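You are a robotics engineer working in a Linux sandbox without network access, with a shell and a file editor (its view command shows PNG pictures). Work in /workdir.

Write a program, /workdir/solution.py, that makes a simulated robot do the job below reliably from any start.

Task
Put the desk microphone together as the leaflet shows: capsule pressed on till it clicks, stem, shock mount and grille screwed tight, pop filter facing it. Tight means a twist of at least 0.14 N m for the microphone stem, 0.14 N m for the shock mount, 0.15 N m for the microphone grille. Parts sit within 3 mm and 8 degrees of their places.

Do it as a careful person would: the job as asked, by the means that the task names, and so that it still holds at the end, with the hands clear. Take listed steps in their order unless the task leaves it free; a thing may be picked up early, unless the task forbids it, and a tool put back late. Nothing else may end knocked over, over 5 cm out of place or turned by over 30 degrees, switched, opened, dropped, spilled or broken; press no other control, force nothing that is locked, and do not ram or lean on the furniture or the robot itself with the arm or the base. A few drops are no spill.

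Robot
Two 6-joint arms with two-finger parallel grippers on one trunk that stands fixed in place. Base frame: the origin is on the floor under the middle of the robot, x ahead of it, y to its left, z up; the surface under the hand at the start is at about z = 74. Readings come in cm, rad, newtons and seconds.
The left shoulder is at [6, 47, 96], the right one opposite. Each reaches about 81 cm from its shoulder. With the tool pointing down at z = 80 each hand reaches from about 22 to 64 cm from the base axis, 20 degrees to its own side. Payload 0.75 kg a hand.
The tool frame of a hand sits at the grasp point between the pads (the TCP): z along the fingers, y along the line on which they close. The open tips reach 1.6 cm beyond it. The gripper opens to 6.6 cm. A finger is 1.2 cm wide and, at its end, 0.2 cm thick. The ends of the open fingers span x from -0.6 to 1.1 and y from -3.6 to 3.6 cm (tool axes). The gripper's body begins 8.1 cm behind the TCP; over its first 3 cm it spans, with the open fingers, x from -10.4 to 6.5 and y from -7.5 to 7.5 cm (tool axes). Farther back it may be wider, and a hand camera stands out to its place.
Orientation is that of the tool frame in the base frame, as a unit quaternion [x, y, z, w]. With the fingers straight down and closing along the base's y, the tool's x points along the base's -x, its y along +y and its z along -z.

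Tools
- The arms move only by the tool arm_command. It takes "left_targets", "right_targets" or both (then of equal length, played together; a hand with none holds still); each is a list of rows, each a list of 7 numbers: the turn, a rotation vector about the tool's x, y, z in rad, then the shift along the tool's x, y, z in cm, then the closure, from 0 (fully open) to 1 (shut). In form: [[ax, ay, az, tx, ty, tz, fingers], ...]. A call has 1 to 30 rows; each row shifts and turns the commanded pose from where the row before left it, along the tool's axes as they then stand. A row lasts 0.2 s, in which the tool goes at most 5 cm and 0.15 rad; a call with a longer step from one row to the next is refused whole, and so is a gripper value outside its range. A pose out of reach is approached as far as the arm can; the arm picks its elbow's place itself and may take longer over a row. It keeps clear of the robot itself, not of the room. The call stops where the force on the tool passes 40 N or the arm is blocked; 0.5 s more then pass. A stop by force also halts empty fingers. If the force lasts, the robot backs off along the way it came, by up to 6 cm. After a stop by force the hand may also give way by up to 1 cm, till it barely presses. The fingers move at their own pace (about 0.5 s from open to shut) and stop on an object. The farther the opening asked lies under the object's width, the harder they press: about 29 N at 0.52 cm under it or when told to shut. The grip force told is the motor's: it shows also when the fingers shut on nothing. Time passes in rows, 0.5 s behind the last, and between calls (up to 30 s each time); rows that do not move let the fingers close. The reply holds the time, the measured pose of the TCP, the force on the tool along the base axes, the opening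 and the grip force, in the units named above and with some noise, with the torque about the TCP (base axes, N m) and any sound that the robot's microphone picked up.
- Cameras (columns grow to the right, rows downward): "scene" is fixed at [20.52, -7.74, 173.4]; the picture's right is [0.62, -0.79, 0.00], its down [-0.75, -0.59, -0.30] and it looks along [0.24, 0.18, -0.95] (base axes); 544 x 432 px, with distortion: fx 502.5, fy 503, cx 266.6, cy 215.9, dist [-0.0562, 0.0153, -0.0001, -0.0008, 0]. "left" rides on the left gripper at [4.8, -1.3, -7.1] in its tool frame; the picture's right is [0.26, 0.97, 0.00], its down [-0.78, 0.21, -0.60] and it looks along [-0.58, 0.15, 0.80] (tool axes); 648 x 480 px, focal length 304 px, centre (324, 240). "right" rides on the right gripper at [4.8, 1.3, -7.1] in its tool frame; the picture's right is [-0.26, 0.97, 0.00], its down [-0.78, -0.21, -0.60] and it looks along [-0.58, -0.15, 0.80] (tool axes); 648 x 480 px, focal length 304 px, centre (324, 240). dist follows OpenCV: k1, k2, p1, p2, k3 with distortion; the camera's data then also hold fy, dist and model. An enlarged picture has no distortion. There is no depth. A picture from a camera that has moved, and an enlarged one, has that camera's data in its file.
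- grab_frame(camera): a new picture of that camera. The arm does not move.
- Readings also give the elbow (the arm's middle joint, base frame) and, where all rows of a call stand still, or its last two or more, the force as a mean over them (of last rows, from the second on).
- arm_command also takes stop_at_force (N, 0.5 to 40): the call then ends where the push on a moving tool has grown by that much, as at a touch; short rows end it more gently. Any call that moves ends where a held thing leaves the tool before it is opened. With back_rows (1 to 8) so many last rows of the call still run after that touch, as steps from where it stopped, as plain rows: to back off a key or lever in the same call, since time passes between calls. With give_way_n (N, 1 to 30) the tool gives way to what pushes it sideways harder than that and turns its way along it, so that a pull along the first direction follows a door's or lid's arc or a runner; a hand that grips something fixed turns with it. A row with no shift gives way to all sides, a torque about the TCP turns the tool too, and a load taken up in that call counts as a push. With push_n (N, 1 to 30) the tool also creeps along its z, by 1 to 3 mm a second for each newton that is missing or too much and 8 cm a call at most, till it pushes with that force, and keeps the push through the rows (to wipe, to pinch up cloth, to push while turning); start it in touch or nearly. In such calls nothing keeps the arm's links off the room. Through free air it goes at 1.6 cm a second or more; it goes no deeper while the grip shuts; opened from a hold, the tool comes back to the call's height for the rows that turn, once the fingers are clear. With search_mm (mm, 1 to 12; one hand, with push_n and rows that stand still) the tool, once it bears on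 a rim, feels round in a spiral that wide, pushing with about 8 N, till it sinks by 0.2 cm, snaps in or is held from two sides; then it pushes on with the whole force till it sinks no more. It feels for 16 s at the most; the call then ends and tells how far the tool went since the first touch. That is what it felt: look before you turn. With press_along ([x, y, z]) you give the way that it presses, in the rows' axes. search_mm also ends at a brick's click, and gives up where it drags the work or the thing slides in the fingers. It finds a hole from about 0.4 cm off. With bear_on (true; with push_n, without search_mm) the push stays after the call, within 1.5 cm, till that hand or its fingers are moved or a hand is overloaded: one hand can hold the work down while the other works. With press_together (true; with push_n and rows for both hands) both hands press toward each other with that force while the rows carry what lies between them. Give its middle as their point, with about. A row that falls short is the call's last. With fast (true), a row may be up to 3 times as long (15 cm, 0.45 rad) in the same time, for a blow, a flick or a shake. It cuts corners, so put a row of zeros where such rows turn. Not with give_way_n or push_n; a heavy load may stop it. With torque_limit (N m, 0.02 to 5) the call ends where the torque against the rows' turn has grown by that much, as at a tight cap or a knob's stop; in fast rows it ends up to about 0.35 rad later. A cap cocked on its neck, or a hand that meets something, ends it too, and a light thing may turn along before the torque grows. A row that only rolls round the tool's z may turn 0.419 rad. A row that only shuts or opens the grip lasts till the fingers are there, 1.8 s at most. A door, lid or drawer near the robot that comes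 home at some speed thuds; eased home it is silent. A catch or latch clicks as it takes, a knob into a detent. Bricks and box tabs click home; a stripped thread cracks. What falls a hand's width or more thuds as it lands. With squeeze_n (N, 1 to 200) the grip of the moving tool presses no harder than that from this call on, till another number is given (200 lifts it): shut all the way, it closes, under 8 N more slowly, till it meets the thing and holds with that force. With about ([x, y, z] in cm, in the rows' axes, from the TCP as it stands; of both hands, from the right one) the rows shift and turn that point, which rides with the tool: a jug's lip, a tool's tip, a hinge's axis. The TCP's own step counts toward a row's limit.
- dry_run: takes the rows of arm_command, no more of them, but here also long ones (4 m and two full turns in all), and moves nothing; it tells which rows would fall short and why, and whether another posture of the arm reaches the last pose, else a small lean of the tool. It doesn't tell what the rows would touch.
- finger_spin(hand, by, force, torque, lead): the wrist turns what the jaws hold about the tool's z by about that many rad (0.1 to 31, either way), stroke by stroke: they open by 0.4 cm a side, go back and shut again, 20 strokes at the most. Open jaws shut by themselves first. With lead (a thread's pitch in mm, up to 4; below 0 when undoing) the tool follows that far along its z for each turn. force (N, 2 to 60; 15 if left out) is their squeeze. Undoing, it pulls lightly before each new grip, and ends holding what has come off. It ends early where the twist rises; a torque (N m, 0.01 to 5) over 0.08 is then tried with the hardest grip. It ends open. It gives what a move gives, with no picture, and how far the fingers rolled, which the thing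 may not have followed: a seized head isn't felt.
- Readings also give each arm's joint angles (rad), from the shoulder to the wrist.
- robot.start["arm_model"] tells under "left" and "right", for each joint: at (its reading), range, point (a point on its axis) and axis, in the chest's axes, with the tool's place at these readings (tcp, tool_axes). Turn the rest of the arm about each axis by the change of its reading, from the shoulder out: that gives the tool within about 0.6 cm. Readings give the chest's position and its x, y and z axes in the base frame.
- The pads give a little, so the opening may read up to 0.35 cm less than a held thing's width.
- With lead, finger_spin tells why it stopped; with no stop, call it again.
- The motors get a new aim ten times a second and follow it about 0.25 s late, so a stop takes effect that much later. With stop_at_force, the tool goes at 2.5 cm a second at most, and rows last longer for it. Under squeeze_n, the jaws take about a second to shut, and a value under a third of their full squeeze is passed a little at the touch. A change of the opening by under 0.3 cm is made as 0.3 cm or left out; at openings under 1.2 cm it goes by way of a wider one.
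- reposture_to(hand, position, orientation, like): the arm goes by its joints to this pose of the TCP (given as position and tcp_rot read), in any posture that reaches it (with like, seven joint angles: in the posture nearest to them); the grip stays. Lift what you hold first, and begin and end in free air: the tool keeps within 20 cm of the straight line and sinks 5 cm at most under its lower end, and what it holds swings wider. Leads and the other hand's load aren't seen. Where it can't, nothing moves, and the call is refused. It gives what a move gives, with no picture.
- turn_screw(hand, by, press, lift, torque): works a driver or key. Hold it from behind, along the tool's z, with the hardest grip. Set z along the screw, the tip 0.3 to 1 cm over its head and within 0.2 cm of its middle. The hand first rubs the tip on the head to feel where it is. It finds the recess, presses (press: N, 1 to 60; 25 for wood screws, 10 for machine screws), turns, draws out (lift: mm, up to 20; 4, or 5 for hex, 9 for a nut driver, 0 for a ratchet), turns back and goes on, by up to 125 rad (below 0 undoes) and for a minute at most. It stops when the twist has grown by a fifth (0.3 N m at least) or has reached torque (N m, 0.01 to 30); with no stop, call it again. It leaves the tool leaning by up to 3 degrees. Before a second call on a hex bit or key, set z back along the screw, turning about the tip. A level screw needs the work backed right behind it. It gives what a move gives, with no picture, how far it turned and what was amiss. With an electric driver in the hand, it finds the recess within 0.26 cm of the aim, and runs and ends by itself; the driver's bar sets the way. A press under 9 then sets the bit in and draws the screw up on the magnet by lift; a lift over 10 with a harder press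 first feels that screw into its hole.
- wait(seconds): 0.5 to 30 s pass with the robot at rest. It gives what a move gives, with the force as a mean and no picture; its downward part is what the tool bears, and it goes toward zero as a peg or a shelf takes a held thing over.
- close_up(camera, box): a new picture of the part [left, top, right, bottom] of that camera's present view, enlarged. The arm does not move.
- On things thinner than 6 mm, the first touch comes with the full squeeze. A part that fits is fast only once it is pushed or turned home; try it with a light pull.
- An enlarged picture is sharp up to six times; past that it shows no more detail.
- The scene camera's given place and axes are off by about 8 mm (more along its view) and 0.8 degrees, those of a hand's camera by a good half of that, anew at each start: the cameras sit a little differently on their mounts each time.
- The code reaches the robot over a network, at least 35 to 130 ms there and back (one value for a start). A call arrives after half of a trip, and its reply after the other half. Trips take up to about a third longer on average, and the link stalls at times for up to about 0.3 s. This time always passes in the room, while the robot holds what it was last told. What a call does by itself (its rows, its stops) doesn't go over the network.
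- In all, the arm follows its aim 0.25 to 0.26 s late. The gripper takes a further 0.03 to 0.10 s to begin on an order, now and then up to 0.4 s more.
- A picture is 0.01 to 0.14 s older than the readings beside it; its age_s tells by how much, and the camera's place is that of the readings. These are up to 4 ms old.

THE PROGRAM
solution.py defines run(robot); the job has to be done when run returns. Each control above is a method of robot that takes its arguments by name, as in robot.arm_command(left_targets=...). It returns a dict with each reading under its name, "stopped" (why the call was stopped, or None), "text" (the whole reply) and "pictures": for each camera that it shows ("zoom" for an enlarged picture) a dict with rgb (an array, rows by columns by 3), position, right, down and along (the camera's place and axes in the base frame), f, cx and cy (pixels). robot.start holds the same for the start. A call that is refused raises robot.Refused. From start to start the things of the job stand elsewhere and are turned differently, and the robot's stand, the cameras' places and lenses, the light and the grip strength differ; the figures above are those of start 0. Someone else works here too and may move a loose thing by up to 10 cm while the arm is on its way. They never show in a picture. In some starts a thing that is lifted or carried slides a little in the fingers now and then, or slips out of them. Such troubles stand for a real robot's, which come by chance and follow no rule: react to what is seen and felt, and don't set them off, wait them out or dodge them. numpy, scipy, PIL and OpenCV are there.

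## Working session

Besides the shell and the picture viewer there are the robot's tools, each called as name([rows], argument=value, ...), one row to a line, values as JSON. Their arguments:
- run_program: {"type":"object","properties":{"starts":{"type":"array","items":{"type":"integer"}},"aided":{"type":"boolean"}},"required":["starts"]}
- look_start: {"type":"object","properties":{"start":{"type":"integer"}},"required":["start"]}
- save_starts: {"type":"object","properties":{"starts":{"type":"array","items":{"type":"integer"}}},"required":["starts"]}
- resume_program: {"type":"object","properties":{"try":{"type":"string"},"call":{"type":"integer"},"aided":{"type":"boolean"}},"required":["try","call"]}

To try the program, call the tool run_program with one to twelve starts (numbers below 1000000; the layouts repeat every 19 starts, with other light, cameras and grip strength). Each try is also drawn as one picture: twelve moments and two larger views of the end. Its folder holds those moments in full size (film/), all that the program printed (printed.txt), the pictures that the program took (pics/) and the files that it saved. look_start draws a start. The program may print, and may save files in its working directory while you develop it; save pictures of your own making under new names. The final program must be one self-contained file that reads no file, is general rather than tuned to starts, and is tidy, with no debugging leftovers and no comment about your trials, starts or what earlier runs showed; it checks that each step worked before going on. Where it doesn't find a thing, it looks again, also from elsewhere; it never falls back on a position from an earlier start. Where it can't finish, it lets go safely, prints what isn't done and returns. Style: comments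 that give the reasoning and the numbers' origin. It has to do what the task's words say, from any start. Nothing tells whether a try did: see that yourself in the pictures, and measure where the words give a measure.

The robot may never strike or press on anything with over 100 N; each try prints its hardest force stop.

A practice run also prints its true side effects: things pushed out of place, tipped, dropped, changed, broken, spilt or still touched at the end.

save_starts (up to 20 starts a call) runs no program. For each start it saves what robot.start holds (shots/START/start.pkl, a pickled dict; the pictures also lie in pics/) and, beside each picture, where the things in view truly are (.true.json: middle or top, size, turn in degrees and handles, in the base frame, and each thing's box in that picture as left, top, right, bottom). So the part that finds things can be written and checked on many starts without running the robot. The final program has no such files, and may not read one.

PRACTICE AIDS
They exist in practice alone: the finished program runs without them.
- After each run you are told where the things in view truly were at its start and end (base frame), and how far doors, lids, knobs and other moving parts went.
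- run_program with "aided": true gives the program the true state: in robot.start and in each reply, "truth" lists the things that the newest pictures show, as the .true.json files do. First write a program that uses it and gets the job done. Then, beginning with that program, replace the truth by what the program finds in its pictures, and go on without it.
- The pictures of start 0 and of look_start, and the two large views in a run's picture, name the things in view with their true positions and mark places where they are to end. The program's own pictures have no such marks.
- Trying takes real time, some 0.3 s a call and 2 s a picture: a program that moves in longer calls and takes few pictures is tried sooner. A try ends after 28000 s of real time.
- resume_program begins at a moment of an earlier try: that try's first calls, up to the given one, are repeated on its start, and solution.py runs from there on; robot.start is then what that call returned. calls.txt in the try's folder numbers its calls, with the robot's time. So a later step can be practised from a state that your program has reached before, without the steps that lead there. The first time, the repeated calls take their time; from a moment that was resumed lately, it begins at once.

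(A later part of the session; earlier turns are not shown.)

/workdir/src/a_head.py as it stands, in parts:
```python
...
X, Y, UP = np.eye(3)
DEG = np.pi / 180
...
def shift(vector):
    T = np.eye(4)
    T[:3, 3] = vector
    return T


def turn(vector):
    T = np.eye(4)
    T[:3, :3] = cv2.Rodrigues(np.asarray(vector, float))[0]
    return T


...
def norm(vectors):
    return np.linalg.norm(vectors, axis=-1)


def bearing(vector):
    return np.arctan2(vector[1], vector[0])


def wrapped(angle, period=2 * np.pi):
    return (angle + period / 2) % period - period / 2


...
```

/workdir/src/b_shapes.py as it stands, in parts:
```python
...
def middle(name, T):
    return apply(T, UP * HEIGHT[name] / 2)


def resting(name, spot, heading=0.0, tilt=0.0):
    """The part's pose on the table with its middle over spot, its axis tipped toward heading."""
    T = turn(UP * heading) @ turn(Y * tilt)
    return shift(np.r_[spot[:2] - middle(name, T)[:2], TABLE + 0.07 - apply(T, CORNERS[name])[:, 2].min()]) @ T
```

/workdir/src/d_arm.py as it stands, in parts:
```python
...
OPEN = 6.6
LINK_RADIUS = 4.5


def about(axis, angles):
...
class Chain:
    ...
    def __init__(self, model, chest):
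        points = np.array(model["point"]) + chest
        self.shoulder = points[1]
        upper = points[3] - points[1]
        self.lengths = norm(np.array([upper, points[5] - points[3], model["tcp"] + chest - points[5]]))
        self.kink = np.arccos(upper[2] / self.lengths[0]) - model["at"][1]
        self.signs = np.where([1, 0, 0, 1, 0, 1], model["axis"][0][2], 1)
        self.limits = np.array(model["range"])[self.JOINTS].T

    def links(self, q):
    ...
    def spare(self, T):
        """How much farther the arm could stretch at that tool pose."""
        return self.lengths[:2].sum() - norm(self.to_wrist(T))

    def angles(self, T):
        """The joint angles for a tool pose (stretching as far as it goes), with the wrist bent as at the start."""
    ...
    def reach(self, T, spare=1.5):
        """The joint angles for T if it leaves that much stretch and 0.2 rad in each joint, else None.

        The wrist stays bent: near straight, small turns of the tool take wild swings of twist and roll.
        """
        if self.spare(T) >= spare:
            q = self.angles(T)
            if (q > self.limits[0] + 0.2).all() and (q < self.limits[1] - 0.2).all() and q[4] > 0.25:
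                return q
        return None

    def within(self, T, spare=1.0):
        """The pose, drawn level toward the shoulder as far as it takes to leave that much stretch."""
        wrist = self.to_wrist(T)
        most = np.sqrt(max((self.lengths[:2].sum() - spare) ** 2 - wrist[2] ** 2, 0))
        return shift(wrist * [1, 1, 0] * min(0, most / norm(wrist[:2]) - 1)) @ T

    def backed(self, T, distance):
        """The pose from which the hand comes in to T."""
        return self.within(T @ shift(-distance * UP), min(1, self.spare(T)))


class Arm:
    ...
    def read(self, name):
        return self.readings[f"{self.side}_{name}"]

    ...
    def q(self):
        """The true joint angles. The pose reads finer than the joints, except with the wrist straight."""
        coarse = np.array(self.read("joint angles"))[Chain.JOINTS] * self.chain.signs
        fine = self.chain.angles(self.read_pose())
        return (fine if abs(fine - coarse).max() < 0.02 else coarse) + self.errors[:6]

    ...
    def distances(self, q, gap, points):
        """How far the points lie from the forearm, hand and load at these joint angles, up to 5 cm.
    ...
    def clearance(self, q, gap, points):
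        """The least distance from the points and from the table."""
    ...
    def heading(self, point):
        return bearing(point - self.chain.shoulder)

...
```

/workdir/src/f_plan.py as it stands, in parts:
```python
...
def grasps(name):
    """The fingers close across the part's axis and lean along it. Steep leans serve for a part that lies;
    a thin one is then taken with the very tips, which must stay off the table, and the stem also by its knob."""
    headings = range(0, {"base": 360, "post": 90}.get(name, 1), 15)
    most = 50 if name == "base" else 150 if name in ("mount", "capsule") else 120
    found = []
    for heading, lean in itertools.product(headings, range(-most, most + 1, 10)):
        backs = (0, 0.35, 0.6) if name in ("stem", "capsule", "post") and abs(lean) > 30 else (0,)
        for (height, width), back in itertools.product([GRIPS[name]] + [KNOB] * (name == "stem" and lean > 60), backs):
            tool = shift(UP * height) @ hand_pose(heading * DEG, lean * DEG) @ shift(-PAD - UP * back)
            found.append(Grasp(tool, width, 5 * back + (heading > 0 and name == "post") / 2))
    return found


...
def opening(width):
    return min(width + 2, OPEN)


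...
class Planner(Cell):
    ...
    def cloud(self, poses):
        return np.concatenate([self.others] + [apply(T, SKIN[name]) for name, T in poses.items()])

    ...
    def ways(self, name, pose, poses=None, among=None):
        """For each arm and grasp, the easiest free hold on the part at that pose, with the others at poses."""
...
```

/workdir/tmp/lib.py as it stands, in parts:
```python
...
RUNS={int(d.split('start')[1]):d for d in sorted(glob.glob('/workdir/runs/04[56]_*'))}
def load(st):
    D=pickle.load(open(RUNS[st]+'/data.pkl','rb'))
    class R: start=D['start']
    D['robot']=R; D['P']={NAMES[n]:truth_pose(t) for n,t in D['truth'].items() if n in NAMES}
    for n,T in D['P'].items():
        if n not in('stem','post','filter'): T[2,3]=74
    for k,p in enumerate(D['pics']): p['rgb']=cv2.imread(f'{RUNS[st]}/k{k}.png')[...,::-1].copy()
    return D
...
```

```bash
cd /workdir; ls -la dev; cat last.sh; cat mont.py; cat tmp/lib.py; cat tmp/plan.py; cat tmp/t.py; cat src/gather.py
```

```text
total 40
drwxr-xr-x 2 agent agent 4096 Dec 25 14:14 .
drwxr-xr-x 9 agent agent 4096 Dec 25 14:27 ..
-rw-r--r-- 1 agent agent 3282 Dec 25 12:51 base0.py
-rw-r--r-- 1 agent agent 7572 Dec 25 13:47 core1.py
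-rw-r--r-- 1 agent agent 1280 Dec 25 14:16 exp1.py
-rw-r--r-- 1 agent agent  791 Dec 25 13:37 exp2.py
-rw-r--r-- 1 agent agent 2196 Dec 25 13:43 help1.py
-rw-r--r-- 1 agent agent 1059 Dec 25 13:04 kin0.py
-rw-r--r-- 1 agent agent 3850 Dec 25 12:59 vis0.py
d=$(ls -d runs/* | tail -1); echo $d; cat $d/log.txt | cut -c1-${1:-420}; tail -1 $d/calls.txt
n=$(ls $d/pics/*.png | grep -v /000_ | tail -${2:-6}); [ -n "$n" ] && python3 mont.py tmp/a.png 3 480 $n
import sys
from PIL import Image
def mont(files,out,cols=3,w=None):
    ims=[Image.open(f).convert('RGB') if isinstance(f,str) else Image.fromarray(f) for f in files]
    if w: ims=[i.resize((w,int(i.height*w/i.width)),Image.LANCZOS) for i in ims]
    W=max(i.width for i in ims);H=max(i.height for i in ims)
    rows=(len(ims)+cols-1)//cols
    M=Image.new('RGB',(W*cols,H*rows))
    for k,i in enumerate(ims): M.paste(i,(k%cols*W,k//cols*H))
    M.save(out)
if __name__=='__main__':
    mont(sys.argv[4:],sys.argv[1],int(sys.argv[2]),int(sys.argv[3]))
import pickle,glob,sys,time,os
sys.path.insert(0,'/workdir')
from mont import mont
for f in os.environ.get('SRC','a_head b_shapes c_vision d_arm e_cell f_plan').split(): exec(compile(open(f'/workdir/src/{f}.py').read(),f,'exec'))
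np.set_printoptions(suppress=True,linewidth=220,precision=2)
NAMES={'microphone base':'base','microphone stem':'stem','shock mount':'mount','microphone body':'body','microphone capsule':'capsule','microphone grille':'grille','foam windshield':'foam','pop filter post':'post','pop filter':'filter','peg board':'board'}
def truth_pose(t):
    T = turn(UP * t['yaw'] * DEG) @ turn(Y * t['tilt'] * DEG); return placed(T, t['centre'] - T[:3, 2] * t['size'][2] / 2)
RUNS={int(d.split('start')[1]):d for d in sorted(glob.glob('/workdir/runs/04[56]_*'))}
def load(st):
    D=pickle.load(open(RUNS[st]+'/data.pkl','rb'))
    class R: start=D['start']
    D['robot']=R; D['P']={NAMES[n]:truth_pose(t) for n,t in D['truth'].items() if n in NAMES}
    for n,T in D['P'].items():
        if n not in('stem','post','filter'): T[2,3]=74
    for k,p in enumerate(D['pics']): p['rgb']=cv2.imread(f'{RUNS[st]}/k{k}.png')[...,::-1].copy()
    return D
def handpic(arm,p):
    T=arm.chain.tool(p['q']+arm.errors[:6])
    arm.readings={arm.side+'_position':arm.chain.tool(p['q'])[:3,3],arm.side+'_tcp_rot':Rotation.from_matrix(arm.chain.tool(p['q'])[:3,:3]).as_quat(),arm.side+'_finger_gap':6.6,arm.side+'_joint angles':np.insert(p['q']*arm.chain.signs,2,0)}
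    return Picture(p,T@arm.on_mount(arm.errors),[(s,T@shift(Y*k*p['gap']/2)) for k,s in FINGERS])
def draw(pic,solids,T,size=260,im=None,col=(255,0,0),zoom=None):
    o=(255*(pic.smooth/255)**.7).astype('u1') if im is None else im
    uv=pic.outline(solids,T,3/pic.scale(T[:3,3]))[1]
    if not len(uv): return np.zeros((size,size,3),'u1')
    c=(uv.min(0)+uv.max(0))/2; k=zoom or min(4,.85*size/np.ptp(uv,axis=0).max())
    o=cv2.warpAffine(o,np.c_[np.eye(2)*k,size/2-k*c],(size,size),flags=cv2.INTER_CUBIC)
    for u in (uv-c)*k+size/2: cv2.circle(o,tuple((u*16).astype(int).tolist()),12,col,-1,cv2.LINE_AA,4)
    return o
exec(open('tmp/lib.py').read())
def desc(w):
    if w is None: return 'NONE'
    T=w.pose@w.grasp.tool; return f"{w.arm.side[0]}{np.degrees(np.arcsin(-T[2,0])):.0f}/{w.cost:.1f}"
for st in sorted(RUNS)[int(sys.argv[1])::2]:
    c=pickle.load(open(f'tmp/cell{st}.pkl','rb')); c.__class__=Planner; t0=time.time()
    R=c.poses.pop('rack'); c.poses|={n:R@T for n,T in RACKED.items()}
    D=load(st); c.poses.setdefault('mount',D['P']['mount'])
    for n in ROUND: T=c.poses[n]; c.poses[n]=resting(n,middle(n,T),bearing(T[:2,2]) if n=='stem' else 0,100*DEG*(n=='stem'))
    o=f"{st} B{c.poses['base'][:2,3].round()}"
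    try:
        c.choose_site(); o+=f" W{apply(c.site,STUD)[:2]} peg{np.degrees(bearing(-c.site[:2,1])):.0f} {time.time()-t0:.0f}s"
        for k in range(9):
            todo=c.in_the_way(c.site)
            for n in ROUND:
                later,seatings=c.onward(n)
                if n not in todo and joined(c.ways(n,c.poses[n],later,seatings),seatings)[0]>10: todo.append(n)
            if not todo: break
            n,picks=min(((n,c.ways(n,c.poses[n])) for n in todo),key=lambda x:min([w.cost for w in x[1].values()],default=99))
            if not picks: o+=f' NOPICK {n}'; break
            a,b=c.staging(n,picks); c.poses[n]=b.pose; o+=f" {n[:4]}:{desc(a)}>{desc(b)}"+('L' if b.pose[2,2]<.5 else '')
        o+=' |'
        while norm((c.site-c.poses['base'])[:2,3])>1:
            a,step=c.leg(); o+=f" base:{desc(a)}:{norm(step):.0f}"; c.poses['base']=shift(step)@c.poses['base']
        for n in ORDER:
            later,seatings=c.onward(n); x,a,b=joined(c.ways(n,c.poses[n]),seatings); o+=(f" {n[:4]}:{desc(a)}>{desc(b)}" if x>4.5 else '') if a else f' NO {n}'; c.poses[n]=seat(n,c.poses); c.built.append(n)
            if n=='grille': o+=f' hold{c.steadying(c.poses)[0]:.1f}'
    except Trouble as e: o+=' TROUBLE '+str(e)
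    print(o,f'{time.time()-t0:.0f}s',flush=True)
exec(open('tmp/lib.py').read())
def cell(st):
    c=pickle.load(open(f'tmp/cell{st}.pkl','rb')); c.__class__=Planner
    R=c.poses.pop('rack'); c.poses|={n:R@T for n,T in RACKED.items()}
    for n in ROUND: T=c.poses[n]; c.poses[n]=resting(n,middle(n,T),bearing(T[:2,2]) if n=='stem' else 0,100*DEG*(n=='stem'))
    return c
for st,n in((5,'stem'),(7,'stem'),(18,'stem'),(1,'mount'),(8,'body'),(7,'grille'),(2,'base'),(8,'base'),(9,'base'),(0,'filter'),(11,'filter')):
    c=cell(st); P=c.poses[n]; print(st,n,P[:3,3].round(1),'axis',np.degrees(bearing(P[:2,2] if n=='stem' else P[:2,0])).round(),[(round(norm((P[:3,3]-a.chain.shoulder)[:2])),round(np.degrees(a.heading(P[:3,3])))) for a in c.arms],len(c.ways(n,P)))
    pts=c.cloud({k:T for k,T in c.poses.items() if k!=n}); O=[]; cnt=TURNS.get(n,24)
    for arm in c.arms:
        for g in GRASPS[n]:
            for k in range(cnt):
                T=P@turn(UP*2*np.pi*k/cnt)@g.tool
                if abs(T[2,1])<.1 and T[2,2]<-.3 and arm.chain.spare(T)>0:
                    q=arm.chain.angles(T); d=arm.distances(q,opening(g.width),pts); r=arm.clearance(q,opening(g.width),pts)
                    O.append((min(r-.85,(arm.chain.spare(T)-1)/2,(q[4]-.25)*4,(1.3-abs(q[3]))*4),f"   {arm.side[0]} lean{np.degrees(np.arcsin(-T[2,0])):.0f} hd{np.degrees(bearing(-T[:2,0])):.0f} spare{arm.chain.spare(T):.1f} q{q[3:]} room{r:.1f} at{pts[d.argmin()].round()}"))
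    for o in sorted(O)[::-1][:2]: print(o[1])

import pickle,time,os
np.set_printoptions(suppress=True,linewidth=200,precision=2)
LOG=open('log.txt','w')
def log(*a): print(*a,file=LOG,flush=True)
class Cell:
    def __init__(self, robot):
        self.robot = robot
        self.left, self.right = self.arms = Arm(robot, "left"), Arm(robot, "right")
        self.scene_pose = camera_pose(robot.start["pictures"]["scene"])
        self.sightings = []

    def overview(self):
        """One sharp picture of the work area, pieced together from enlargements of the scene camera's view."""
        data = self.robot.start["pictures"]["scene"]
        whole = Picture(data, camera_pose(data))
        area = grid(np.arange(22, 78, 3), np.arange(-52, 46, 3)) + UP * TABLE
        zoom = 11 / whole.scale(area.mean(0))  # 11 px per cm shows the smallest part 23 px wide
        pixels = whole.project(np.r_[area, area + UP * 8])
        pixels = pixels[whole.inside(pixels)]
        low, tile = pixels.min(0), whole.size / zoom
        size = (np.ptp(pixels, axis=0) * zoom).astype(int)
        centre = (whole.centre - low) * zoom
        canvas = np.full((size[1], size[0], 3), 128, np.uint8)
        for index in np.unique((pixels - low) // (0.9 * tile), axis=0):
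            corner = np.clip(low + (0.9 * index - 0.05) * tile, 0, whole.size - tile)
            box = [int(v) for v in (*corner, *(corner + tile))]
            piece = self.robot.close_up(camera="scene", box=box)["pictures"]["zoom"]
            k = whole.focal * zoom / piece["f"]
            cv2.warpAffine(piece["rgb"], np.c_[np.eye(2) * k, centre - k * np.array([piece["cx"], piece["cy"]])],
                           tuple(size.tolist()), canvas, borderMode=cv2.BORDER_TRANSPARENT)
        return Picture(dict(rgb=canvas, f=whole.focal * zoom, cx=centre[0], cy=centre[1]), self.scene_pose)

def viewpoint(arm, target, heading, lean, roll, distance):
    aim = arm.mount[:3, :3] @ [0, -0.42, 1]
    T = hand_pose(heading, lean) @ turn(UP * roll) @ aligning(aim / norm(aim), UP)
    sight = hand_pose(heading, lean)[:3, 2]
    return placed(T, target - distance * sight - T[:3, :3] @ arm.mount[:3, 3])

def sight(picture, solids, guess):
    "search by turning the camera"
    points, pixels, normals = picture.outline(solids, guess, .5)
    gx, gy = (cv2.Sobel(picture.smooth, -1, a, b) / 8 for a, b in ((1, 0), (0, 1)))
    D = grid(np.arange(-60, 61, 2), np.arange(-60, 61, 2))[:, :2]; best=(-1,); c=pixels.mean(0)
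    for a in (-.09,-.06, -.03, 0, .03, .06,.09):
        for k in (.95, 1, 1.05):
            q = (pixels - c) @ about(2, a)[:2, :2].T * k + c + D[:, None]
            sc = np.minimum(norm(picture.lookup(gx, q) * normals[:, :1] + picture.lookup(gy, q) * normals[:, 1:]), 10).mean(1)
            if sc.max() > best[0]: best = (sc.max(), D[sc.argmax()], a)
    r = picture.ray(c); r /= norm(r)
    Q = shift(picture.eye) @ aligning(r, picture.ray(c + best[1])) @ turn(r * best[2]) @ shift(-picture.eye)
    return Q @ guess

def truth_pose(t):
    T = turn(UP * t['yaw'] * DEG) @ turn(Y * t['tilt'] * DEG); return placed(T, t['centre'] - T[:3, 2] * t['size'][2] / 2)
NAMES={'microphone base':'base','microphone stem':'stem','shock mount':'mount','microphone body':'body','microphone capsule':'capsule','microphone grille':'grille','foam windshield':'foam','pop filter post':'post','pop filter':'filter','peg board':'board'}
def run(robot):
    c = Cell(robot); out=[]
    def keep(tag,pic,arm=None):
        cv2.imwrite(f'k{len(out)}.png',pic.rgb[...,::-1]); out.append(dict(tag=tag,f=pic.focal,cx=pic.centre[0],cy=pic.centre[1],pose=pic.pose,side=arm and arm.side,q=arm and arm.q-arm.errors[:6],gap=arm and arm.read('finger_gap')))
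    def home(arm):
        q=arm.chain.angles(placed(hand_pose(0), arm.chain.shoulder+[22,0,8]))
        eye=c.scene_pose[:3,3]; rays=grid(np.arange(26,72,4),np.arange(-38,38,4))+UP*TABLE-eye; rays/=norm(rays)[:,None]
        def hides(sw):
            P,r=arm.hull(q+[sw,0,0,0,0,0],OPEN); return (norm(np.cross(rays[:,None],P-eye))<r+3).any(1).sum()
        sw=min(np.radians([0,25,-25,50,-50,75,-75]),key=hides); log(arm.side,sw,hides(sw))
        arm.follow(arm.arc([arm.q,q,q+[sw,0,0,0,0,0]]))
    for arm in c.arms: home(arm)
    keep('scene',c.overview())
    truth={t['name']:t for t in robot.start['truth']+robot.grab_frame(camera='scene')['truth']}
    P={NAMES[n]:truth_pose(t) for n,t in truth.items() if n in NAMES}; B=placed(P['base'],np.r_[P['base'][:2,3],74])
    for arm in c.arms:
        for k,roll in enumerate((0,70,140,100,30,-40,-110,-140,-70,0)):
            want=np.array([(0,25,-25)[k%3],(20,45)[k%2],(26,32,32,26)[k%4]]); opts=[]
            for side,lean,dist in itertools.product((-25,-12,0,12,25),range(10,61,5),(26,29,32,36,40)):
                T=viewpoint(arm,B[:3,3],arm.heading(B[:3,3])+side*DEG,lean*DEG,roll*DEG,dist); q=arm.chain.reach(T,2.5)
                low=apply(T,[(0,3.5,1.6),(0,-3.5,1.6),(6.5,0,-7),(-10.4,0,-10),(0,7.5,-8),(0,-7.5,-8)])
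                if q is not None and q[4]>.35 and low[:,2].min()>91 and low[:,0].max()<63: opts.append((norm((np.array([side,lean,dist])-want)/[25,15,8]),q))
            if not opts: log('no view',arm.side,roll); continue
            q=min(opts,key=lambda o:o[0])[1]; s=arm.follow(arm.arc([arm.q,q])); 
            if s: log(s)
            keep('cal',arm.look(),arm)
        for n,T in P.items():
            if n in('base','board') or min(c.arms,key=lambda a:norm(a.chain.shoulder-T[:3,3])) is not arm: continue
            p=T[:3,3]+UP*SHAPES[n][-1].corners[:,2].max()*.6*T[2,2]
            for lean in range(20,61,5):
                V=viewpoint(arm,p,arm.heading(p),lean*DEG,0,24); q=arm.chain.reach(V,2)
                if q is not None and V[2,3]>87: break
            else: continue
            arm.follow(arm.arc([arm.q,(arm.q+q)/2-[0,.12,0,0,0,0],q])); keep(n,arm.look(),arm)
        home(arm)
    pickle.dump(dict(pics=out,truth=truth,start={k:v for k,v in robot.start.items()}),open('data.pkl','wb'))
```

```bash
cd /workdir; cat dev/help1.py dev/exp1.py dev/exp2.py; cat tmp/cal3.py tmp/det.py; sed -n 1,200p dev/core1.py | head -150
```

```text
def pick(A,p,G,gap,up=16,back=4,**kw):
    A.swing(p-G[:,2]*back+UP*(up-back),G); A.fingers(gap); A.move(p-G[:,2]*back,G); A.glide(p,G,step=1); A.fingers(0,**kw); A.show('grip')
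def stage(w,A,name,h,gap,lean,dest,**kw):
    o,Q=w.part(name); G=orient(A.heading(o),lean); pick(A,o+UP*h-G[:,0]*.4,G,gap,**kw); A.by([0,0,14]); w.shot(A.h); w.tell(name)
    G=orient(A.heading(dest),lean); p=np.array([*dest,74+h])-G[:,0]*.4; A.swing(p+UP*14,G); A.move(p+UP*1.2,G); A.move(p-UP*.6,G,step=.3,stop_at_force=4); A.show('down'); A.fingers(gap); A.by(-G[:,2]*4); A.by([0,0,12]); w.shot(A.h); w.tell(name)
def over(w,R,name,top,G,up=.5,d=(0,0,0),lift=None):
    p=R.pose()[0]; o,Q=w.part(name); rel=p-o; z=lift or top[2]+rel[2]+4; R.move([p[0],p[1],z]); R.swing(np.r_[top[:2],z],G); w.shot('right')
    for k in range(2):
        o,Q=w.part(name); R.go(R.pose()[0]+top+d+UP*up-o,G,tol=.1); w.tell(name)
    log('target',top); w.shot('right')
def capture(w,R,name,under,h,G,ds,press=.8,sunk=.25,at=(0,0,0)):
    for i,d in enumerate(ds):
        a=i*2.4; d=d*np.array([np.cos(a),np.sin(a),0])
        def rel():
            so,sQ=w.part(under); return w.part(name)[0]-so-UP*h-sQ@at
        t=R.pose()[0]-rel()+d
        R.move(t+UP*1.6,G); R.glide(t+UP*.15,G); r0=rel()
        R.move(t-UP*press,G,n=4); r1=rel(); log(d,'above',r0,'in',r1,R.get('force'),w.thing(name)['tilt'],w.thing(under)['tilt'])
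        if r1[2]<-sunk: return
        R.move(t+UP*1.6,G)
def tap(A,t,G,top=.45,depth=.45,step=.25,give=.22):
    A.move(t+UP*(top+.8),G); A.move(t+UP*top,G); z=A.pose()[0][2]-t[2]; zs=[z]
    while True:
        z=min(z,A.pose()[0][2]-t[2])-step; A.move(t+UP*z,G,press=True); e=A.pose()[0]-t; zs.append(e[2])
        if e[2]-z>give or e[2]<-depth: return e,np.array(zs)
def capture(w,R,name,top,G,ds,sunk=.25,a0=0,**kw):
    t=R.pose()[0]+top-w.part(name)[0]
    for i,d in enumerate(ds):
        a=a0+i*2.4; d=d*np.array([np.cos(a),np.sin(a),0]); e,zs=tap(R,t+d,G,**kw); w.shot(R.h) if w.thing(name) is None else 0
        log('aim',d,'at',e+d,zs,R.get('force'),w.thing(name) and w.thing(name)['tilt'])
        if e[2]<-sunk: break
    return t

def axis(w):
    o,Q=w.part('base'); return o+Q@[0,1.63,0]
def run(robot):
    w=World(robot,1); L,R=w.L,w.R; R.still(); w.shot('right'); R.by([0,-3,4]); w.shot('scene')
    o,Q=w.part('filter'); G=orient(104,10); p=o+UP*9.6-G[:,0]*.5; seed=np.array([.8,.4,1.2,0,1.7,-1.1])
    R.swing(p+UP*10,G,seed); R.fingers(3); R.move(p-G[:,2]*4,G); w.shot('right'); R.glide(p,G,step=1); R.fingers(0); R.show('grip'); w.tell('filter','board')
    for k in range(1,6): R.move(p+UP*.5*k,G); R.show('lift'); w.tell('filter')
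    R.by([0,0,3]); w.shot('right'); w.tell('filter','board')
    bo,bQ=w.part('post'); top=bo+bQ@[0,0,11.7]; G=orient(85,10)
    R.swing(np.r_[top[:2]+[3,-8],98],G,seed); w.shot('right'); R.move(np.r_[top[:2],99],G); w.shot('right')
    for k in range(2):
        o,Q=w.part('filter'); R.go(R.pose()[0]+top+UP*.5-o,G,tol=.1); w.tell('filter')
    w.shot('right')
    t=capture(w,R,'filter',top,G,[.4,.35,.3,.25,.2,.15,.1,.05,0],depth=.6,sunk=.35)
    p=R.pose()[0]
    for k in range(1,9):
        R.move(p-UP*.2*k,G,press=True); log(k,R.pose()[0]-t,R.get('force'),w.thing('filter')['centre'],w.thing('filter')['tilt'],w.thing('filter')['yaw'])
        if R.pose()[0][2]-(p[2]-.2*k)>.5: break
    R.fingers(3); R.by(UP*4); w.shot('right'); w.tell('post','base','filter'); R.by([-5,-15,0]); w.shot('scene')
    log(w.r['truth'])
def run(robot):
    w=World(robot,1); L,R=w.L,w.R; L.move([25,35,108],orient(-30)); rng=np.random.default_rng(0)
    for P in((35,-6,86),(35,-6,93),(40,-22,90)):
        P=np.array(P,float); G=orient(R.heading(P)); R.swing(P+UP*3,G)
        for mode in range(4):
            E=[]
            for k in range(10):
                t=P+[*rng.uniform(-.2,.2,2),0]; R.move(t+UP*1.6,G); R.move(t+UP*.7,G,n=(1,2,5,2)[mode]); e0=R.pose()[0]-t-UP*.7
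                if mode<3: R.move(t,G,n=(1,3,8)[mode])
                else: 
                    d=np.array(R.along(-UP))*.7/4; R.send([[0,0,0,*d,0]]*4)
                E.append(np.r_[e0,R.pose()[0]-t])
            E=np.array(E)[1:]; E[:,:3]=E[:,:3]@G; E[:,3:]=E[:,3:]@G; log(P,mode,'mean',E.mean(0),'sd',E.std(0),'diff sd',(E[:,3:]-E[:,:3]).std(0))
exec(open('tmp/lib.py').read())
rng=np.random.default_rng(int(sys.argv[1])); M=[]
for st in sorted(RUNS)[int(sys.argv[1])::2]:
    t0=time.time(); D=load(st); arms=[Arm(D['robot'],h) for h in('left','right')]; C=Calibration(arms); B=D['P']['base']
    C.new_place(nudged(B,np.r_[0,0,rng.normal()*.02,rng.normal(size=2)*1.2,0])); Q=[]
    for arm in arms:
        pics=[]
        for p in D['pics']:
            if p['tag']!='cal' or p['side']!=arm.side: continue
            pic=handpic(arm,p); n=len(pics); pics.append(pic)
            g=sighted(pic,SHAPES['base'],C.base(),.24 if n<1 else .12 if n<4 else .04); fit=Fit(pic,SHAPES['base'],g,[.15]*3+[3]*3,.7); Q.append(int(fit.quality*10))
            if fit.quality>.5: C.add_base(arm,pic,fit)
        C.add_fingers(arm,pics)
    x=np.r_[arms[0].errors,arms[1].errors,np.ravel(C.bases)]; r=C.misfit(x); n=6*len(C.sightings); rf=r[n:n+120]*2; r=r[:n]
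    E=[]
    for p in D['pics']:
        if p['tag'] in('mount','body','capsule','grille','foam'):
            pic=handpic(arms[p['side']=='right'],p); f=Fit(pic,SHAPES[p['tag']],D['P'][p['tag']],[.003,.003,.001,1,1,.02]); E.append(norm(difference(D['P'][p['tag']],f.pose)[3:5]))
    d=difference(B,C.base())
    print(st,f'rms {r.std():.2f} max {abs(r).max():.1f} fing {np.median(abs(rf)):.2f} {abs(rf).max():.1f} base',d[2]/DEG//.1/10,d[3:5],'parts',np.array(E),f'{time.time()-t0:.0f}s')
    pickle.dump(([a.errors for a in arms],C.base()),open(f'tmp/err{st}.pkl','wb'))
    if st==3:
        for k in (0,1):
            pic=C.fingers[k][0]; im=(255*(pic.smooth/255)**.6).astype('u1').copy()
            for side,s in FINGERS:
                cv2.polylines(im,[cv2.convexHull(pic.project(s.corners+Y*side*3.3).astype('i4'))],True,(255,0,0))
            M.append(im[150:])
        mont(M,'tmp/a.png',2)
exec(open('tmp/lib.py').read())
for st in sorted(RUNS)[int(sys.argv[1])::2]:
    D=load(st); c=Cell(D['robot']); arms=c.arms; E,B=pickle.load(open(f'tmp/err{st}.pkl','rb')); P=D['P']; P['rack']=P['post']@inverse(RACKED['post']); t0=time.time()
    for a,e in zip(arms,E): a.errors=e
    p=D['pics'][0]; pic=Picture(p,p['pose']); c.identify(['base'],[pic]); o=f"{st} {difference(P['base'],c.poses['base'])[2:5]} {time.time()-t0:.0f}s"
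    pic.pose=B@inverse(c.poses['base'])@pic.pose; c.poses['base']=B
    pics=[pic]+[handpic(arms[p['side']=='right'],p) for p in D['pics'] if p['tag']=='cal']
    Dl=B@inverse(P['base']); J=c.judge; bad={}
    def jj(n,T,p):
        r=J(n,T,p)
        if n!='rack' and min(norm(middle(n,r[1])-middle(m,Dl@P[m])) for m in P)>4: bad[n]=max(bad.get(n,0),round(float(r[0]),2))
        return r
    c.judge=jj; c.identify(['rack',*ROUND],pics); del c.judge; o=f'{st} {list(bad.values())}'
    for n in ['rack',*ROUND]:
        o+=f" {n} "+(f"{c.judge(n,c.poses[n],pics)[0]:.2f}/{norm(difference(Dl@P[n],c.poses[n])[3:]):.1f}" if n in c.poses else 'MISSING')
    c.chart(pics); print(o,len(c.others),f'{time.time()-t0:.0f}s',flush=True)
    c.robot=None
    for a in arms: a.robot=None
    pickle.dump(c,open(f'tmp/cell{st}.pkl','wb'))
import numpy as np, time, pickle, cv2
from scipy.spatial.transform import Rotation as Rot
np.set_printoptions(suppress=True,linewidth=200,precision=2)
LOG=open('log.txt','w')
def log(*a): print(*a,file=LOG,flush=True)
DOWN=np.diag([-1.,1,-1]); UP=np.array([0,0,1.])
def orient(yaw=0,tilt=0,toward=None):
    yaw=np.radians(yaw); t=np.radians(tilt); a=yaw if toward is None else np.radians(toward)
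    return rot(np.array([np.sin(a),-np.cos(a),0])*t)@rot([0,0,yaw])@DOWN
JI=[0,1,3,4,5,6]
def rot(v):
    return cv2.Rodrigues(np.asarray(v,float))[0]
def rv(R):
    return Rot.from_matrix(R).as_rotvec()
class Chain:
    def __init__(s,m):
        s.at=np.array(m['at'])[JI]; s.axis=np.array(m['axis'])[JI]; s.axis/=np.linalg.norm(s.axis,axis=1,keepdims=True)
        s.point=np.array(m['point'])[JI]+[0,0,96]; s.tcp=np.array(m['tcp'])+[0,0,96]; s.R=Rot.from_matrix(np.array(m['tool_axes']).T).as_matrix(); s.range=np.array(m['range'])[JI]
    def fk(s,q,jac=False):
        R=np.eye(3); t=np.zeros(3); A=[];P=[]
        for a,p,d in zip(s.axis,s.point,q-s.at):
            A.append(R@a); P.append(R@p+t); Q=rot(a*d); t=t+R@(p-Q@p); R=R@Q
        p=R@s.tcp+t
        if jac: return p,R@s.R,np.r_[np.cross(A,p-np.array(P)).T,np.array(A).T*20]
        return p,R@s.R
    def ik(s,p,R,q):
        for it in range(40):
            p0,R0,J=s.fk(q,True); e=np.r_[p-p0,20*rv(R@R0.T)]
            if np.linalg.norm(e)<1e-3: return q
            d=np.linalg.solve(J.T@J+.05*np.eye(6),J.T@e); q=q+d*min(1,.4/abs(d).max())
        return None
BAND=np.array([2.5,11,6,3.5,3.5,3])*1e-3
CAL={1:{'left':[-2.23,.07,-.17,4.38,1.88,4.13],'right':[1.48,.58,-.65,-3.81,-.56,2.21]},17:{'left':[1.06,.04,-.13,-2.39,-.67,-4.29],'right':[-.26,-.2,.26,1.21,-1.14,-1.23]}}
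class World:
    def __init__(s,robot,start):
        s.robot=robot; s.r=dict(robot.start); s.last=s.r; s.shots=[]
        model=pickle.load(open(f'/workdir/shots/{start}/start.pkl','rb'))['arm_model']
        s.L=Arm(s,'left',model['left'],CAL[start]['left']); s.R=Arm(s,'right',model['right'],CAL[start]['right'])
    def take(s,r):
        s.r.update(r); s.last=r
        ex={k:v for k,v in r.items() if not k.startswith(('left_','right_','chest','left joints','right joints','stopped in')) and k not in('text','pictures','truth','time','arm_model','stops so far') and v is not None}
        if ex: log('   >>',r.get('time'),ex)
        return r
    def shot(s,cam,box=None,tag=''):
        r=s.robot.grab_frame(camera=cam) if box is None else s.robot.close_up(camera=cam,box=[int(round(b)) for b in box])
        pic=r['pictures'][cam if box is None else 'zoom']
        if 'truth' in r: s.r['truth']=r['truth']
        s.shots.append(dict(tag=tag,cam=cam,box=box,pic=pic,truth=r.get('truth'),read={k:v for k,v in s.r.items() if k not in('pictures','truth','text')}))
        pickle.dump(s.shots,open('shots.pkl','wb'))
        return pic
    def thing(s,n):
        for t in s.r.get('truth',[]):
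            if t['name'].endswith(n): return t
    def part(s,n):
        t=s.thing(n)
        for cam in('scene','left','right'):
            if t is None: s.shot(cam); t=s.thing(n)
        R=rot([0,0,np.radians(t['yaw'])])
        if t['tilt']>30: R=R@rot([0,np.radians(t['tilt']),0])
        return np.array(t['centre'])-R[:,2]*t['size'][2]/2,R
    def tell(s,*names):
        for n in names:
            t=s.thing(n); log('      ',n,t and (t['centre'],t['yaw'],t['tilt']))
class Arm:
    def __init__(s,w,h,model,off):
        s.w=w; s.h=h; s.c=Chain(model); s.off=np.radians(off); s.slack=np.zeros(6); s.var=np.full(6,10.); s.grip=0. if w.r[h+'_gripper_force']<1 and w.r[h+'_finger_gap']>6.4 else 1. if w.r[h+'_gripper_force']>1 else 1-w.r[h+'_finger_gap']/6.6
        s.shoulder=s.c.point[1]
    def get(s,k): return s.w.r[s.h+'_'+k]
    @property
    def q(s): return s.c.ik(np.array(s.get('position')),Rot.from_quat(s.get('tcp_rot')).as_matrix(),np.array(s.get('joint angles'))[JI])
    def pose(s): return s.c.fk(s.q+s.off)
    def heading(s,p): return np.degrees(np.arctan2(p[1]-s.shoulder[1],p[0]-s.shoulder[0]))
    def send(s,rows,**kw):
        for i in range(0,len(rows),30):
            r=s.w.take(s.w.robot.arm_command(**{s.h+'_targets':[[float(x) for x in q] for q in rows[i:i+30]]},**kw))
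            if r['stopped']: break
        return r
    def lag(s,q):
        lever=s.c.fk(q,True)[2][2]
        return 1e-3*lever*[0,.39,.28,0,0,0],1e-3*(abs(lever)*[0,.285,.25,0,0,0]+[2,0,0,3,4,3])
    def follow(s,Q,press=False,**kw):
        q0=q=s.q; slack=s.slack.copy(); a=s.c.fk(q+slack+s.lag(q)[0]); rows=[]
        for q1 in Q:
            sag,band=s.lag(q1); d=np.clip((q1-q0)/2e-3,-1,1); slack=s.slack+abs(d)*(np.sign(d)*band-s.slack); q=q1
            b=s.c.fk(q+slack+sag); w=rv(a[1].T@b[1]); d=b[0]-a[0]; n=int(max(np.linalg.norm(w)/.145,np.linalg.norm(d)/4.8))+1
            rows+=[[*(w/n),*((a[1]@rot(w*k/n)).T@d/n),s.grip] for k in range(n)]; a=b
        r=s.send(rows,**kw); m=s.q; s.slack=q+slack-m
        if r['stopped']: s.slack*=0; s.var=np.full(6,10.)
        elif not press:
            s.var=s.var+.05+(abs(q-q0).max()/.1)**2; moved=(abs(m-q0)>3e-3)&((m-q0)*(q-q0)>0)
            seen=np.where(moved,np.sign(m-q0)*band,np.clip(s.slack,-band,band)); K=s.var/(s.var+1)*(seen!=s.slack)
            s.slack+=K*(seen-s.slack); s.var*=1-K
        return r
    def move(s,p,R=None,step=1.6,n=1,**kw):
        q=s.q; p0,R0=s.c.fk(q+s.off); p=np.asarray(p,float); R=R0 if R is None else R; w=rv(R@R0.T); Q=[]
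        n=max(n,int(np.ceil(max(np.linalg.norm(p-p0)/step,np.linalg.norm(w)/.1))))
        for k in range(1,n+1):
            q=s.c.ik(p0+(p-p0)*k/n,rot(w*k/n)@R0,q+s.off)
            if q is None: raise RuntimeError(f'out of reach {p}')
            q=q-s.off; Q.append(q)
        return s.follow(Q,**kw)
    def go(s,p,R=None,tol=.08,**kw):
        R=s.pose()[1] if R is None else R
        s.move(p,R,**kw); es=[]
        for k in range(8):
            e=np.linalg.norm(s.pose()[0]-p); es.append(round(e,2))
            if e<tol: break
            s.move(p,R)
        log('   go',s.h,np.array(es))
    def glide(s,p,R=None,step=.7):
        p0,R0=s.pose(); R=R0 if R is None else R; n=int(np.ceil(np.linalg.norm(p-p0)/step)); es=[]
        for k in range(1,n+1):
            t=p0+(p-p0)*k/n; s.move(t,R); es.append(s.pose()[0]-t)
        log('   glide',*np.array(es))
    def by(s,d,**kw): return s.move(s.pose()[0]+d,**kw)
    def fingers(s,gap,**kw):
        s.grip=1-gap/6.6; return s.send([[0,0,0,0,0,0,s.grip]],**kw)
    def still(s,n=2,**kw): return s.send([[0,0,0,0,0,0,s.grip]]*n,**kw)
    def along(s,d):
        q=s.q; p,R=s.c.fk(q+s.off); p0,R0=s.c.fk(q); p1,_=s.c.fk(s.c.ik(p+np.asarray(d)*.5,R,q+s.off)-s.off); v=R0.T@(p1-p0); return [float(x) for x in v/np.linalg.norm(v)]
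    def show(s,tag=''):
        p,R=s.pose()
        log(f"{tag:12s} t={s.w.r['time']:.1f} p={p} z={R[:,2]} F={s.w.last.get(s.h+'_mean force',s.get('force'))} T={s.get('wrist_torque')} gap={s.get('finger_gap')} g={s.get('gripper_force')}")
    def swing(s,p,R,seed=None,step=2.):
        q0=s.q; g=np.array([0,.4,1.3,0,1.2,0.]); g[0]=s.c.at[0]
        hd=np.radians(s.heading(p-20*R[:,2])); g[0]=hd if s.h=='right' else -hd
        q1=s.c.ik(np.asarray(p,float),R,g if seed is None else seed)-s.off; log('   swing',q0,q1)
        T=np.linspace(0,1,40); P=[s.c.fk(q0+(q1-q0)*t) for t in T]
        n=int(np.ceil(max(max(np.linalg.norm(b[0]-a[0])/step,np.linalg.norm(rv(a[1].T@b[1]))/.1) for a,b in zip(P,P[1:]))*39))+1
        s.follow([q0+(q1-q0)*t for t in np.linspace(0,1,n+1)[1:]]); log('   at',s.q)
```

View /workdir/start0/pics/000_scene.png

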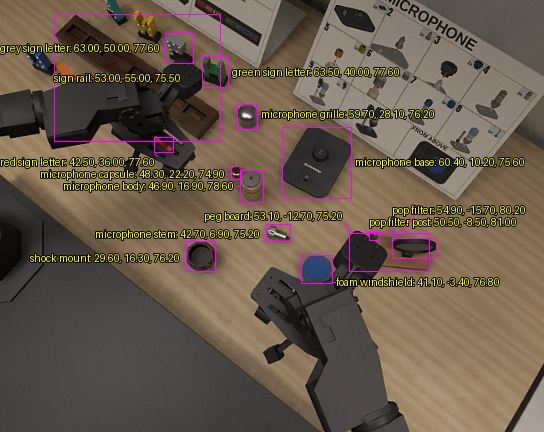

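```bash
cd /workdir; export OMP_NUM_THREADS=1 OPENBLAS_NUM_THREADS=1
python3 - <<'E'
import re
p='src/d_arm.py'; s=open(p).read()
s=s.replace('''        """The pose from which the hand comes in to T."""
        return self.within(T @ shift(-distance * UP), min(1, self.spare(T)))
''','''        """The pose from which the hand comes in to T: steeper than a leaning hand points, to pass over things."""
        direction = RISE * UP - T[:3, 2]
        return self.within(shift(distance * direction / norm(direction)) @ T, min(1, self.spare(T)))
''')
s=s.replace("LINK_RADIUS = 4.5\n","LINK_RADIUS = 4.5\nRISE = 2\n")
open(p,'w').write(s)
E
cat > tmp/t2.py <<'E'
exec(open('tmp/lib.py').read())
def cell(st):
    c=pickle.load(open(f'tmp/cell{st}.pkl','rb')); c.__class__=Planner
    R=c.poses.pop('rack'); c.poses|={n:R@T for n,T in RACKED.items()}
    for n in ROUND: T=c.poses[n]; c.poses[n]=resting(n,middle(n,T),bearing(T[:2,2]) if n=='stem' else 0,100*DEG*(n=='stem'))
    return c
for st,n in((5,'stem'),(7,'stem'),(18,'stem'),(1,'mount'),(8,'body'),(7,'grille'),(2,'base'),(8,'base'),(9,'base'),(0,'filter'),(11,'filter')):
    c=cell(st); o=f'{st} {n}'
    for RISE in (0,1,2,4,100):
        w=c.ways(n,c.poses[n]); o+=f" | {len(w)} {min([x.cost for x in w.values()],default=99):.1f}"
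    print(o)
print(c.left.chain.lengths,c.left.chain.limits,c.left.chain.kink)
E
python3 tmp/t2.py; python3 tmp/t.py
```

```text
5 stem | 0 99.0 | 0 99.0 | 0 99.0 | 0 99.0 | 0 99.0
7 stem | 6 6.5 | 6 6.5 | 6 6.5 | 6 6.5 | 6 6.5
18 stem | 0 99.0 | 0 99.0 | 0 99.0 | 0 99.0 | 0 99.0
1 mount | 0 99.0 | 0 99.0 | 0 99.0 | 0 99.0 | 0 99.0
8 body | 0 99.0 | 0 99.0 | 0 99.0 | 0 99.0 | 0 99.0
7 grille | 0 99.0 | 0 99.0 | 0 99.0 | 0 99.0 | 0 99.0
2 base | 1 5.4 | 1 5.4 | 1 5.4 | 1 5.4 | 1 5.4
8 base | 1 5.1 | 1 5.1 | 1 5.1 | 1 5.1 | 1 5.1
9 base | 0 99.0 | 0 99.0 | 0 99.0 | 0 99.0 | 0 99.0
0 filter | 0 99.0 | 0 99.0 | 0 99.0 | 0 99.0 | 0 99.0
11 filter | 5 2.3 | 5 2.3 | 5 2.3 | 5 2.3 | 5 2.3
[30.58 30.   19.97] [[-3.05 -1.82  0.03 -3.05 -1.83 -3.05]
 [ 3.05  1.22  3.11  3.05  2.2   3.05]] 0.19606215543422256
5 stem [65.6 21.3 75.6] axis -177.0 [(65, -23), (91, 49)] 0
   l lean-10 hd-177 spare1.6 q[0.09 1.18 2.59] room1.1 at[51. 24. 84.]
   l lean-10 hd-177 spare1.6 q[0.09 1.18 2.59] room0.9 at[51. 24. 84.]
7 stem [52.2 12.5 75.6] axis -111.0 [(58, -37), (75, 52)] 6
   l lean0 hd-111 spare2.0 q[-0.    1.31  1.25] room1.2 at[56. 11. 81.]
   l lean0 hd-111 spare2.0 q[-0.    1.31  1.25] room1.1 at[56. 11. 80.]
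18 stem [62.8 10.8 75.6] axis -108.0 [(67, -32), (81, 45)] 0
1 mount [67.5 20.9 74. ] axis 0.0 [(67, -23), (92, 48)] 0
   l lean30 hd-15 spare3.6 q[ 0.13  0.7  -0.24] room1.5 at[59. 26. 78.]
   l lean40 hd15 spare3.3 q[ 0.71  0.79 -1.21] room1.5 at[57. 27. 82.]
8 body [ 65.9 -11.1  74. ] axis 0.0 [(83, -44), (70, 31)] 0
   r lean-40 hd-120 spare2.2 q[0.56 0.78 2.22] room1.6 at[ 55. -15.  84.]
   r lean-60 hd-105 spare2.0 q[1.18 0.9  1.51] room2.0 at[ 53. -22.  82.]
7 grille [ 66.2 -26.2  74. ] axis 0.0 [(95, -51), (64, 19)] 0
   r lean20 hd60 spare1.7 q[ 0.28  1.1  -0.88] room1.3 at[ 74. -22.  90.]
   r lean-20 hd-105 spare0.8 q[0.32 1.25 1.98] room0.7 at[ 56. -31.  85.]
2 base [56.9 -1.  74. ] axis 101.0 [(70, -43), (69, 42)] 1
   r lean40 hd26 spare4.2 q[-0.44  0.52  0.65] room2.9 at[43.  2. 82.]
   l lean40 hd-49 spare3.3 q[-0.16  0.5   0.23] room2.4 at[43.  0. 82.]
8 base [60.3  4.8 74. ] axis 93.0 [(69, -38), (75, 44)] 1
   l lean-40 hd168 spare3.6 q[0.61 0.64 2.19] room3.1 at[40.  9. 79.]
   l lean40 hd-57 spare3.7 q[-0.49  0.57  0.74] room2.9 at[59. 20. 78.]
9 base [57.1  0.5 74. ] axis 91.0 [(69, -42), (70, 43)] 0
   r lean50 hd16 spare3.9 q[-0.96  0.55  1.29] room2.3 at[44.  1. 77.]
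   r lean40 hd31 spare3.3 q[-0.32  0.54  0.47] room2.9 at[44. -0. 76.]
0 filter [ 55.3 -14.9  75.4] axis -59.0 [(79, -51), (59, 33)] 0
   r lean-10 hd-59 spare1.1 q[0.17 1.53 1.53] room5.0 at[42. 34. 74.]
   r lean10 hd121 spare1.1 q[ 0.17  1.53 -1.59] room5.0 at[42. 34. 74.]
11 filter [ 62.1 -31.7  75.2] axis -75.0 [(97, -55), (58, 15)] 5
   r lean-0 hd-75 spare1.9 q[0.   1.46 1.58] room4.7 at[ 60. -23.  87.]
   r lean10 hd105 spare1.9 q[ 0.18  1.47 -1.63] room5.0 at[41. 19. 74.]
```

```bash
cd /workdir; export OMP_NUM_THREADS=1 OPENBLAS_NUM_THREADS=1
python3 - <<'E'
p='src/d_arm.py'; s=open(p).read()
s=s.replace('''        self.limits = np.array(model["range"])[self.JOINTS].T
''','''        # The ranges less a margin for the zero errors; it is least at the shoulder's lift, which far reaches need.
        margin = np.array([0.2, 0.05, 0.2, 0.2, 0.2, 0.2])
        self.limits = np.array(model["range"])[self.JOINTS].T + [margin, -margin]
''')
s=s.replace("if (q > self.limits[0] + 0.2).all() and (q < self.limits[1] - 0.2).all() and q[4] > 0.25:","if (q > self.limits[0]).all() and (q < self.limits[1]).all() and q[4] > 0.25:")
s=s.replace("if it leaves that much stretch and 0.2 rad in each joint, else None.","if they are in range and leave that much stretch, else None.")
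open(p,'w').write(s)
import pickle
exec(open('tmp/lib.py').read())
for st in RUNS:
    c=pickle.load(open(f'tmp/cell{st}.pkl','rb'))
    m=np.array([0.2, 0.05, 0.2, 0.2, 0.2, 0.2])
    for a in c.arms: a.chain.limits=a.chain.limits+[m,-m]
    pickle.dump(c,open(f'tmp/cell{st}.pkl','wb'))
E
python3 tmp/t2.py
```

```text
5 stem | 2 8.0 | 2 8.0 | 2 8.0 | 2 8.0 | 2 8.0
7 stem | 12 4.7 | 12 4.7 | 12 4.7 | 12 4.7 | 12 4.7
18 stem | 0 99.0 | 0 99.0 | 0 99.0 | 0 99.0 | 0 99.0
1 mount | 4 2.0 | 4 2.0 | 4 2.0 | 4 2.0 | 4 2.0
8 body | 3 3.8 | 3 3.8 | 3 3.8 | 3 3.8 | 3 3.8
7 grille | 1 4.0 | 1 4.0 | 1 4.0 | 1 4.0 | 1 4.0
2 base | 16 1.4 | 16 1.4 | 16 1.4 | 16 1.4 | 16 1.4
8 base | 17 1.4 | 17 1.4 | 17 1.4 | 17 1.4 | 16 1.4
9 base | 13 1.6 | 17 1.6 | 17 1.6 | 17 1.6 | 17 1.6
0 filter | 7 3.1 | 7 3.1 | 7 3.1 | 7 3.1 | 7 3.1
11 filter | 9 2.3 | 9 2.3 | 9 2.3 | 9 2.3 | 9 2.3
[30.58 30.   19.97] [[-2.85 -1.77  0.23 -2.85 -1.63 -2.85]
 [ 2.85  1.17  2.91  2.85  2.    2.85]] 0.19606215543422256
```

```bash
cd /workdir; export OMP_NUM_THREADS=1 OPENBLAS_NUM_THREADS=1
sed -i 's/direction = RISE \* UP - T/direction = UP - T/; /^RISE = 2/d' src/d_arm.py
cat > tmp/t.py <<'E'
exec(open('tmp/lib.py').read())
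def cell(st):
    c=pickle.load(open(f'tmp/cell{st}.pkl','rb')); c.__class__=Planner
    R=c.poses.pop('rack'); c.poses|={n:R@T for n,T in RACKED.items()}
    for n in ROUND: T=c.poses[n]; c.poses[n]=resting(n,middle(n,T),bearing(T[:2,2]) if n=='stem' else 0,100*DEG*(n=='stem'))
    return c
st,n=18,'stem'
c=cell(st); P=c.poses[n]; pts=c.cloud({k:T for k,T in c.poses.items() if k!=n}); arm=c.left
for roll in range(-60,61,5):
  O=[]
  for g in GRASPS[n]:
   for half in (0,180):
    T=P@turn(UP*(roll+half)*DEG)@g.tool
    if T[2,2]<-.3 and arm.chain.spare(T)>0:
        q=arm.chain.angles(T); d=arm.distances(q,opening(g.width),pts); r=arm.clearance(q,opening(g.width),pts)
        O.append((min(r-.8,(arm.chain.spare(T)-.5)/2,(q[4]-.25)*4,(1.17-q[1])*10),f"{roll} w{g.width} c{g.cost} z{T[2,2]:.2f} y{T[2,1]:.2f} spare{arm.chain.spare(T):.1f} q{q} room{r:.1f} d{d.min():.1f} at{pts[d.argmin()].round()}"))
  for o in sorted(O)[::-1][:1]: print(o[1])
import json
for st in range(19):
    f=glob.glob(f'shots/{st}/pics/*scene.true.json')+glob.glob(f'shots/{st}/*scene.true.json')
    if f:
        t=json.load(open(f[0])); t=t if isinstance(t,list) else t['things']
        for x in t:
            if 'stem' in x['name']:
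                p=np.array(x.get('centre',x.get('middle'))); a=min(c.arms,key=lambda a:norm(p-a.chain.shoulder)); print(st,p,round(norm((p-a.chain.shoulder)[:2])),round(np.degrees(wrapped(x['yaw']*DEG-a.heading(p),np.pi))),x['tilt'])
E
python3 tmp/t.py
```

```text
20 w2.7 c3.0 z-0.89 y0.34 spare0.8 q[-0.49  1.24  0.51 -0.35  1.03  1.63] room0.8 d1.4 at[54. 21. 82.]
25 w2.7 c3.0 z-0.91 y0.42 spare1.4 q[-0.62  1.18  0.63  0.14  0.92  1.27] room0.8 d1.1 at[52.  6. 83.]
30 w2.7 c3.0 z-0.87 y0.49 spare3.0 q[-0.63  1.1   0.83  0.2   0.73  1.23] room0.6 d0.8 at[52.  6. 83.]
35 w2.7 c3.0 z-0.82 y0.56 spare4.5 q[-0.63  1.05  0.97  0.29  0.56  1.16] room0.3 d0.3 at[51.  7. 82.]
40 w1.8 c3.0 z-0.77 y0.63 spare5.8 q[-0.6   1.02  1.08 -0.08  0.35  1.53] room0.2 d0.5 at[50.  7. 82.]
45 w1.8 c3.0 z-0.71 y0.70 spare7.0 q[-0.61  1.    1.17 -0.09  0.2   1.57] room0.1 d0.3 at[50.  7. 82.]
50 w1.8 c3.0 z-0.65 y0.75 spare8.0 q[-0.61  0.99  1.24 -0.16  0.06  1.67] room-0.0 d0.2 at[50.  7. 82.]
55 w1.8 c3.0 z-0.59 y0.81 spare8.9 q[-0.61  0.99  1.29 -3.1   0.09 -1.65] room-0.1 d-0.1 at[52. 20. 84.]
60 w1.8 c0.0 z-0.52 y0.85 spare9.0 q[-0.61  1.02  1.3  -3.13  0.21 -1.58] room-0.8 d-0.8 at[43. 20. 86.]
0 [42.7  6.9 75.2] 54 -24 100
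1 [48.9 17.6 75.2] 52 -63 100
2 [51.7  9.2 75.2] 59 41 100
3 [32.4 -2.  75.2] 52 -6 100
4 [ 40.7 -25.1  75.2] 41 68 100
5 [63.2 21.4 75.2] 63 27 100
6 [42.3  4.9 75.2] 56 56 100
7 [50.4 11.  75.2] 57 -71 100
8 [30.6 22.2 75.2] 35 59 100
9 [43.  -1.2 75.2] 59 43 100
10 [47.3 26.3 75.2] 46 -36 100
11 [52.6  8.5 75.2] 60 -9 100
12 [39.8  6.1 75.2] 53 77 100
13 [57.4 20.8 75.2] 58 -64 100
14 [52.9 -5.2 75.2] 63 -66 100
15 [36.8  0.6 75.2] 56 16 100
16 [61.6 11.4 75.2] 66 42 100
17 [35.5  4.4 75.2] 52 17 100
18 [61.7  8.2 75.2] 68 -73 100
```

```bash
cd /workdir; export OMP_NUM_THREADS=1 OPENBLAS_NUM_THREADS=1
sed -i 's/backs = (0, 0.35, 0.6) if/backs = (0, 0.45, 0.85) if/; s/return min(width + 2, OPEN)/return min(width + 1.6, OPEN)/' src/f_plan.py
(python3 tmp/plan.py 0 & python3 tmp/plan.py 1; wait) | sort -n
```

```text
Still running in the background as job /tmp/bash_jobs.1000/752b0b1ca32f (pid 5739).
```

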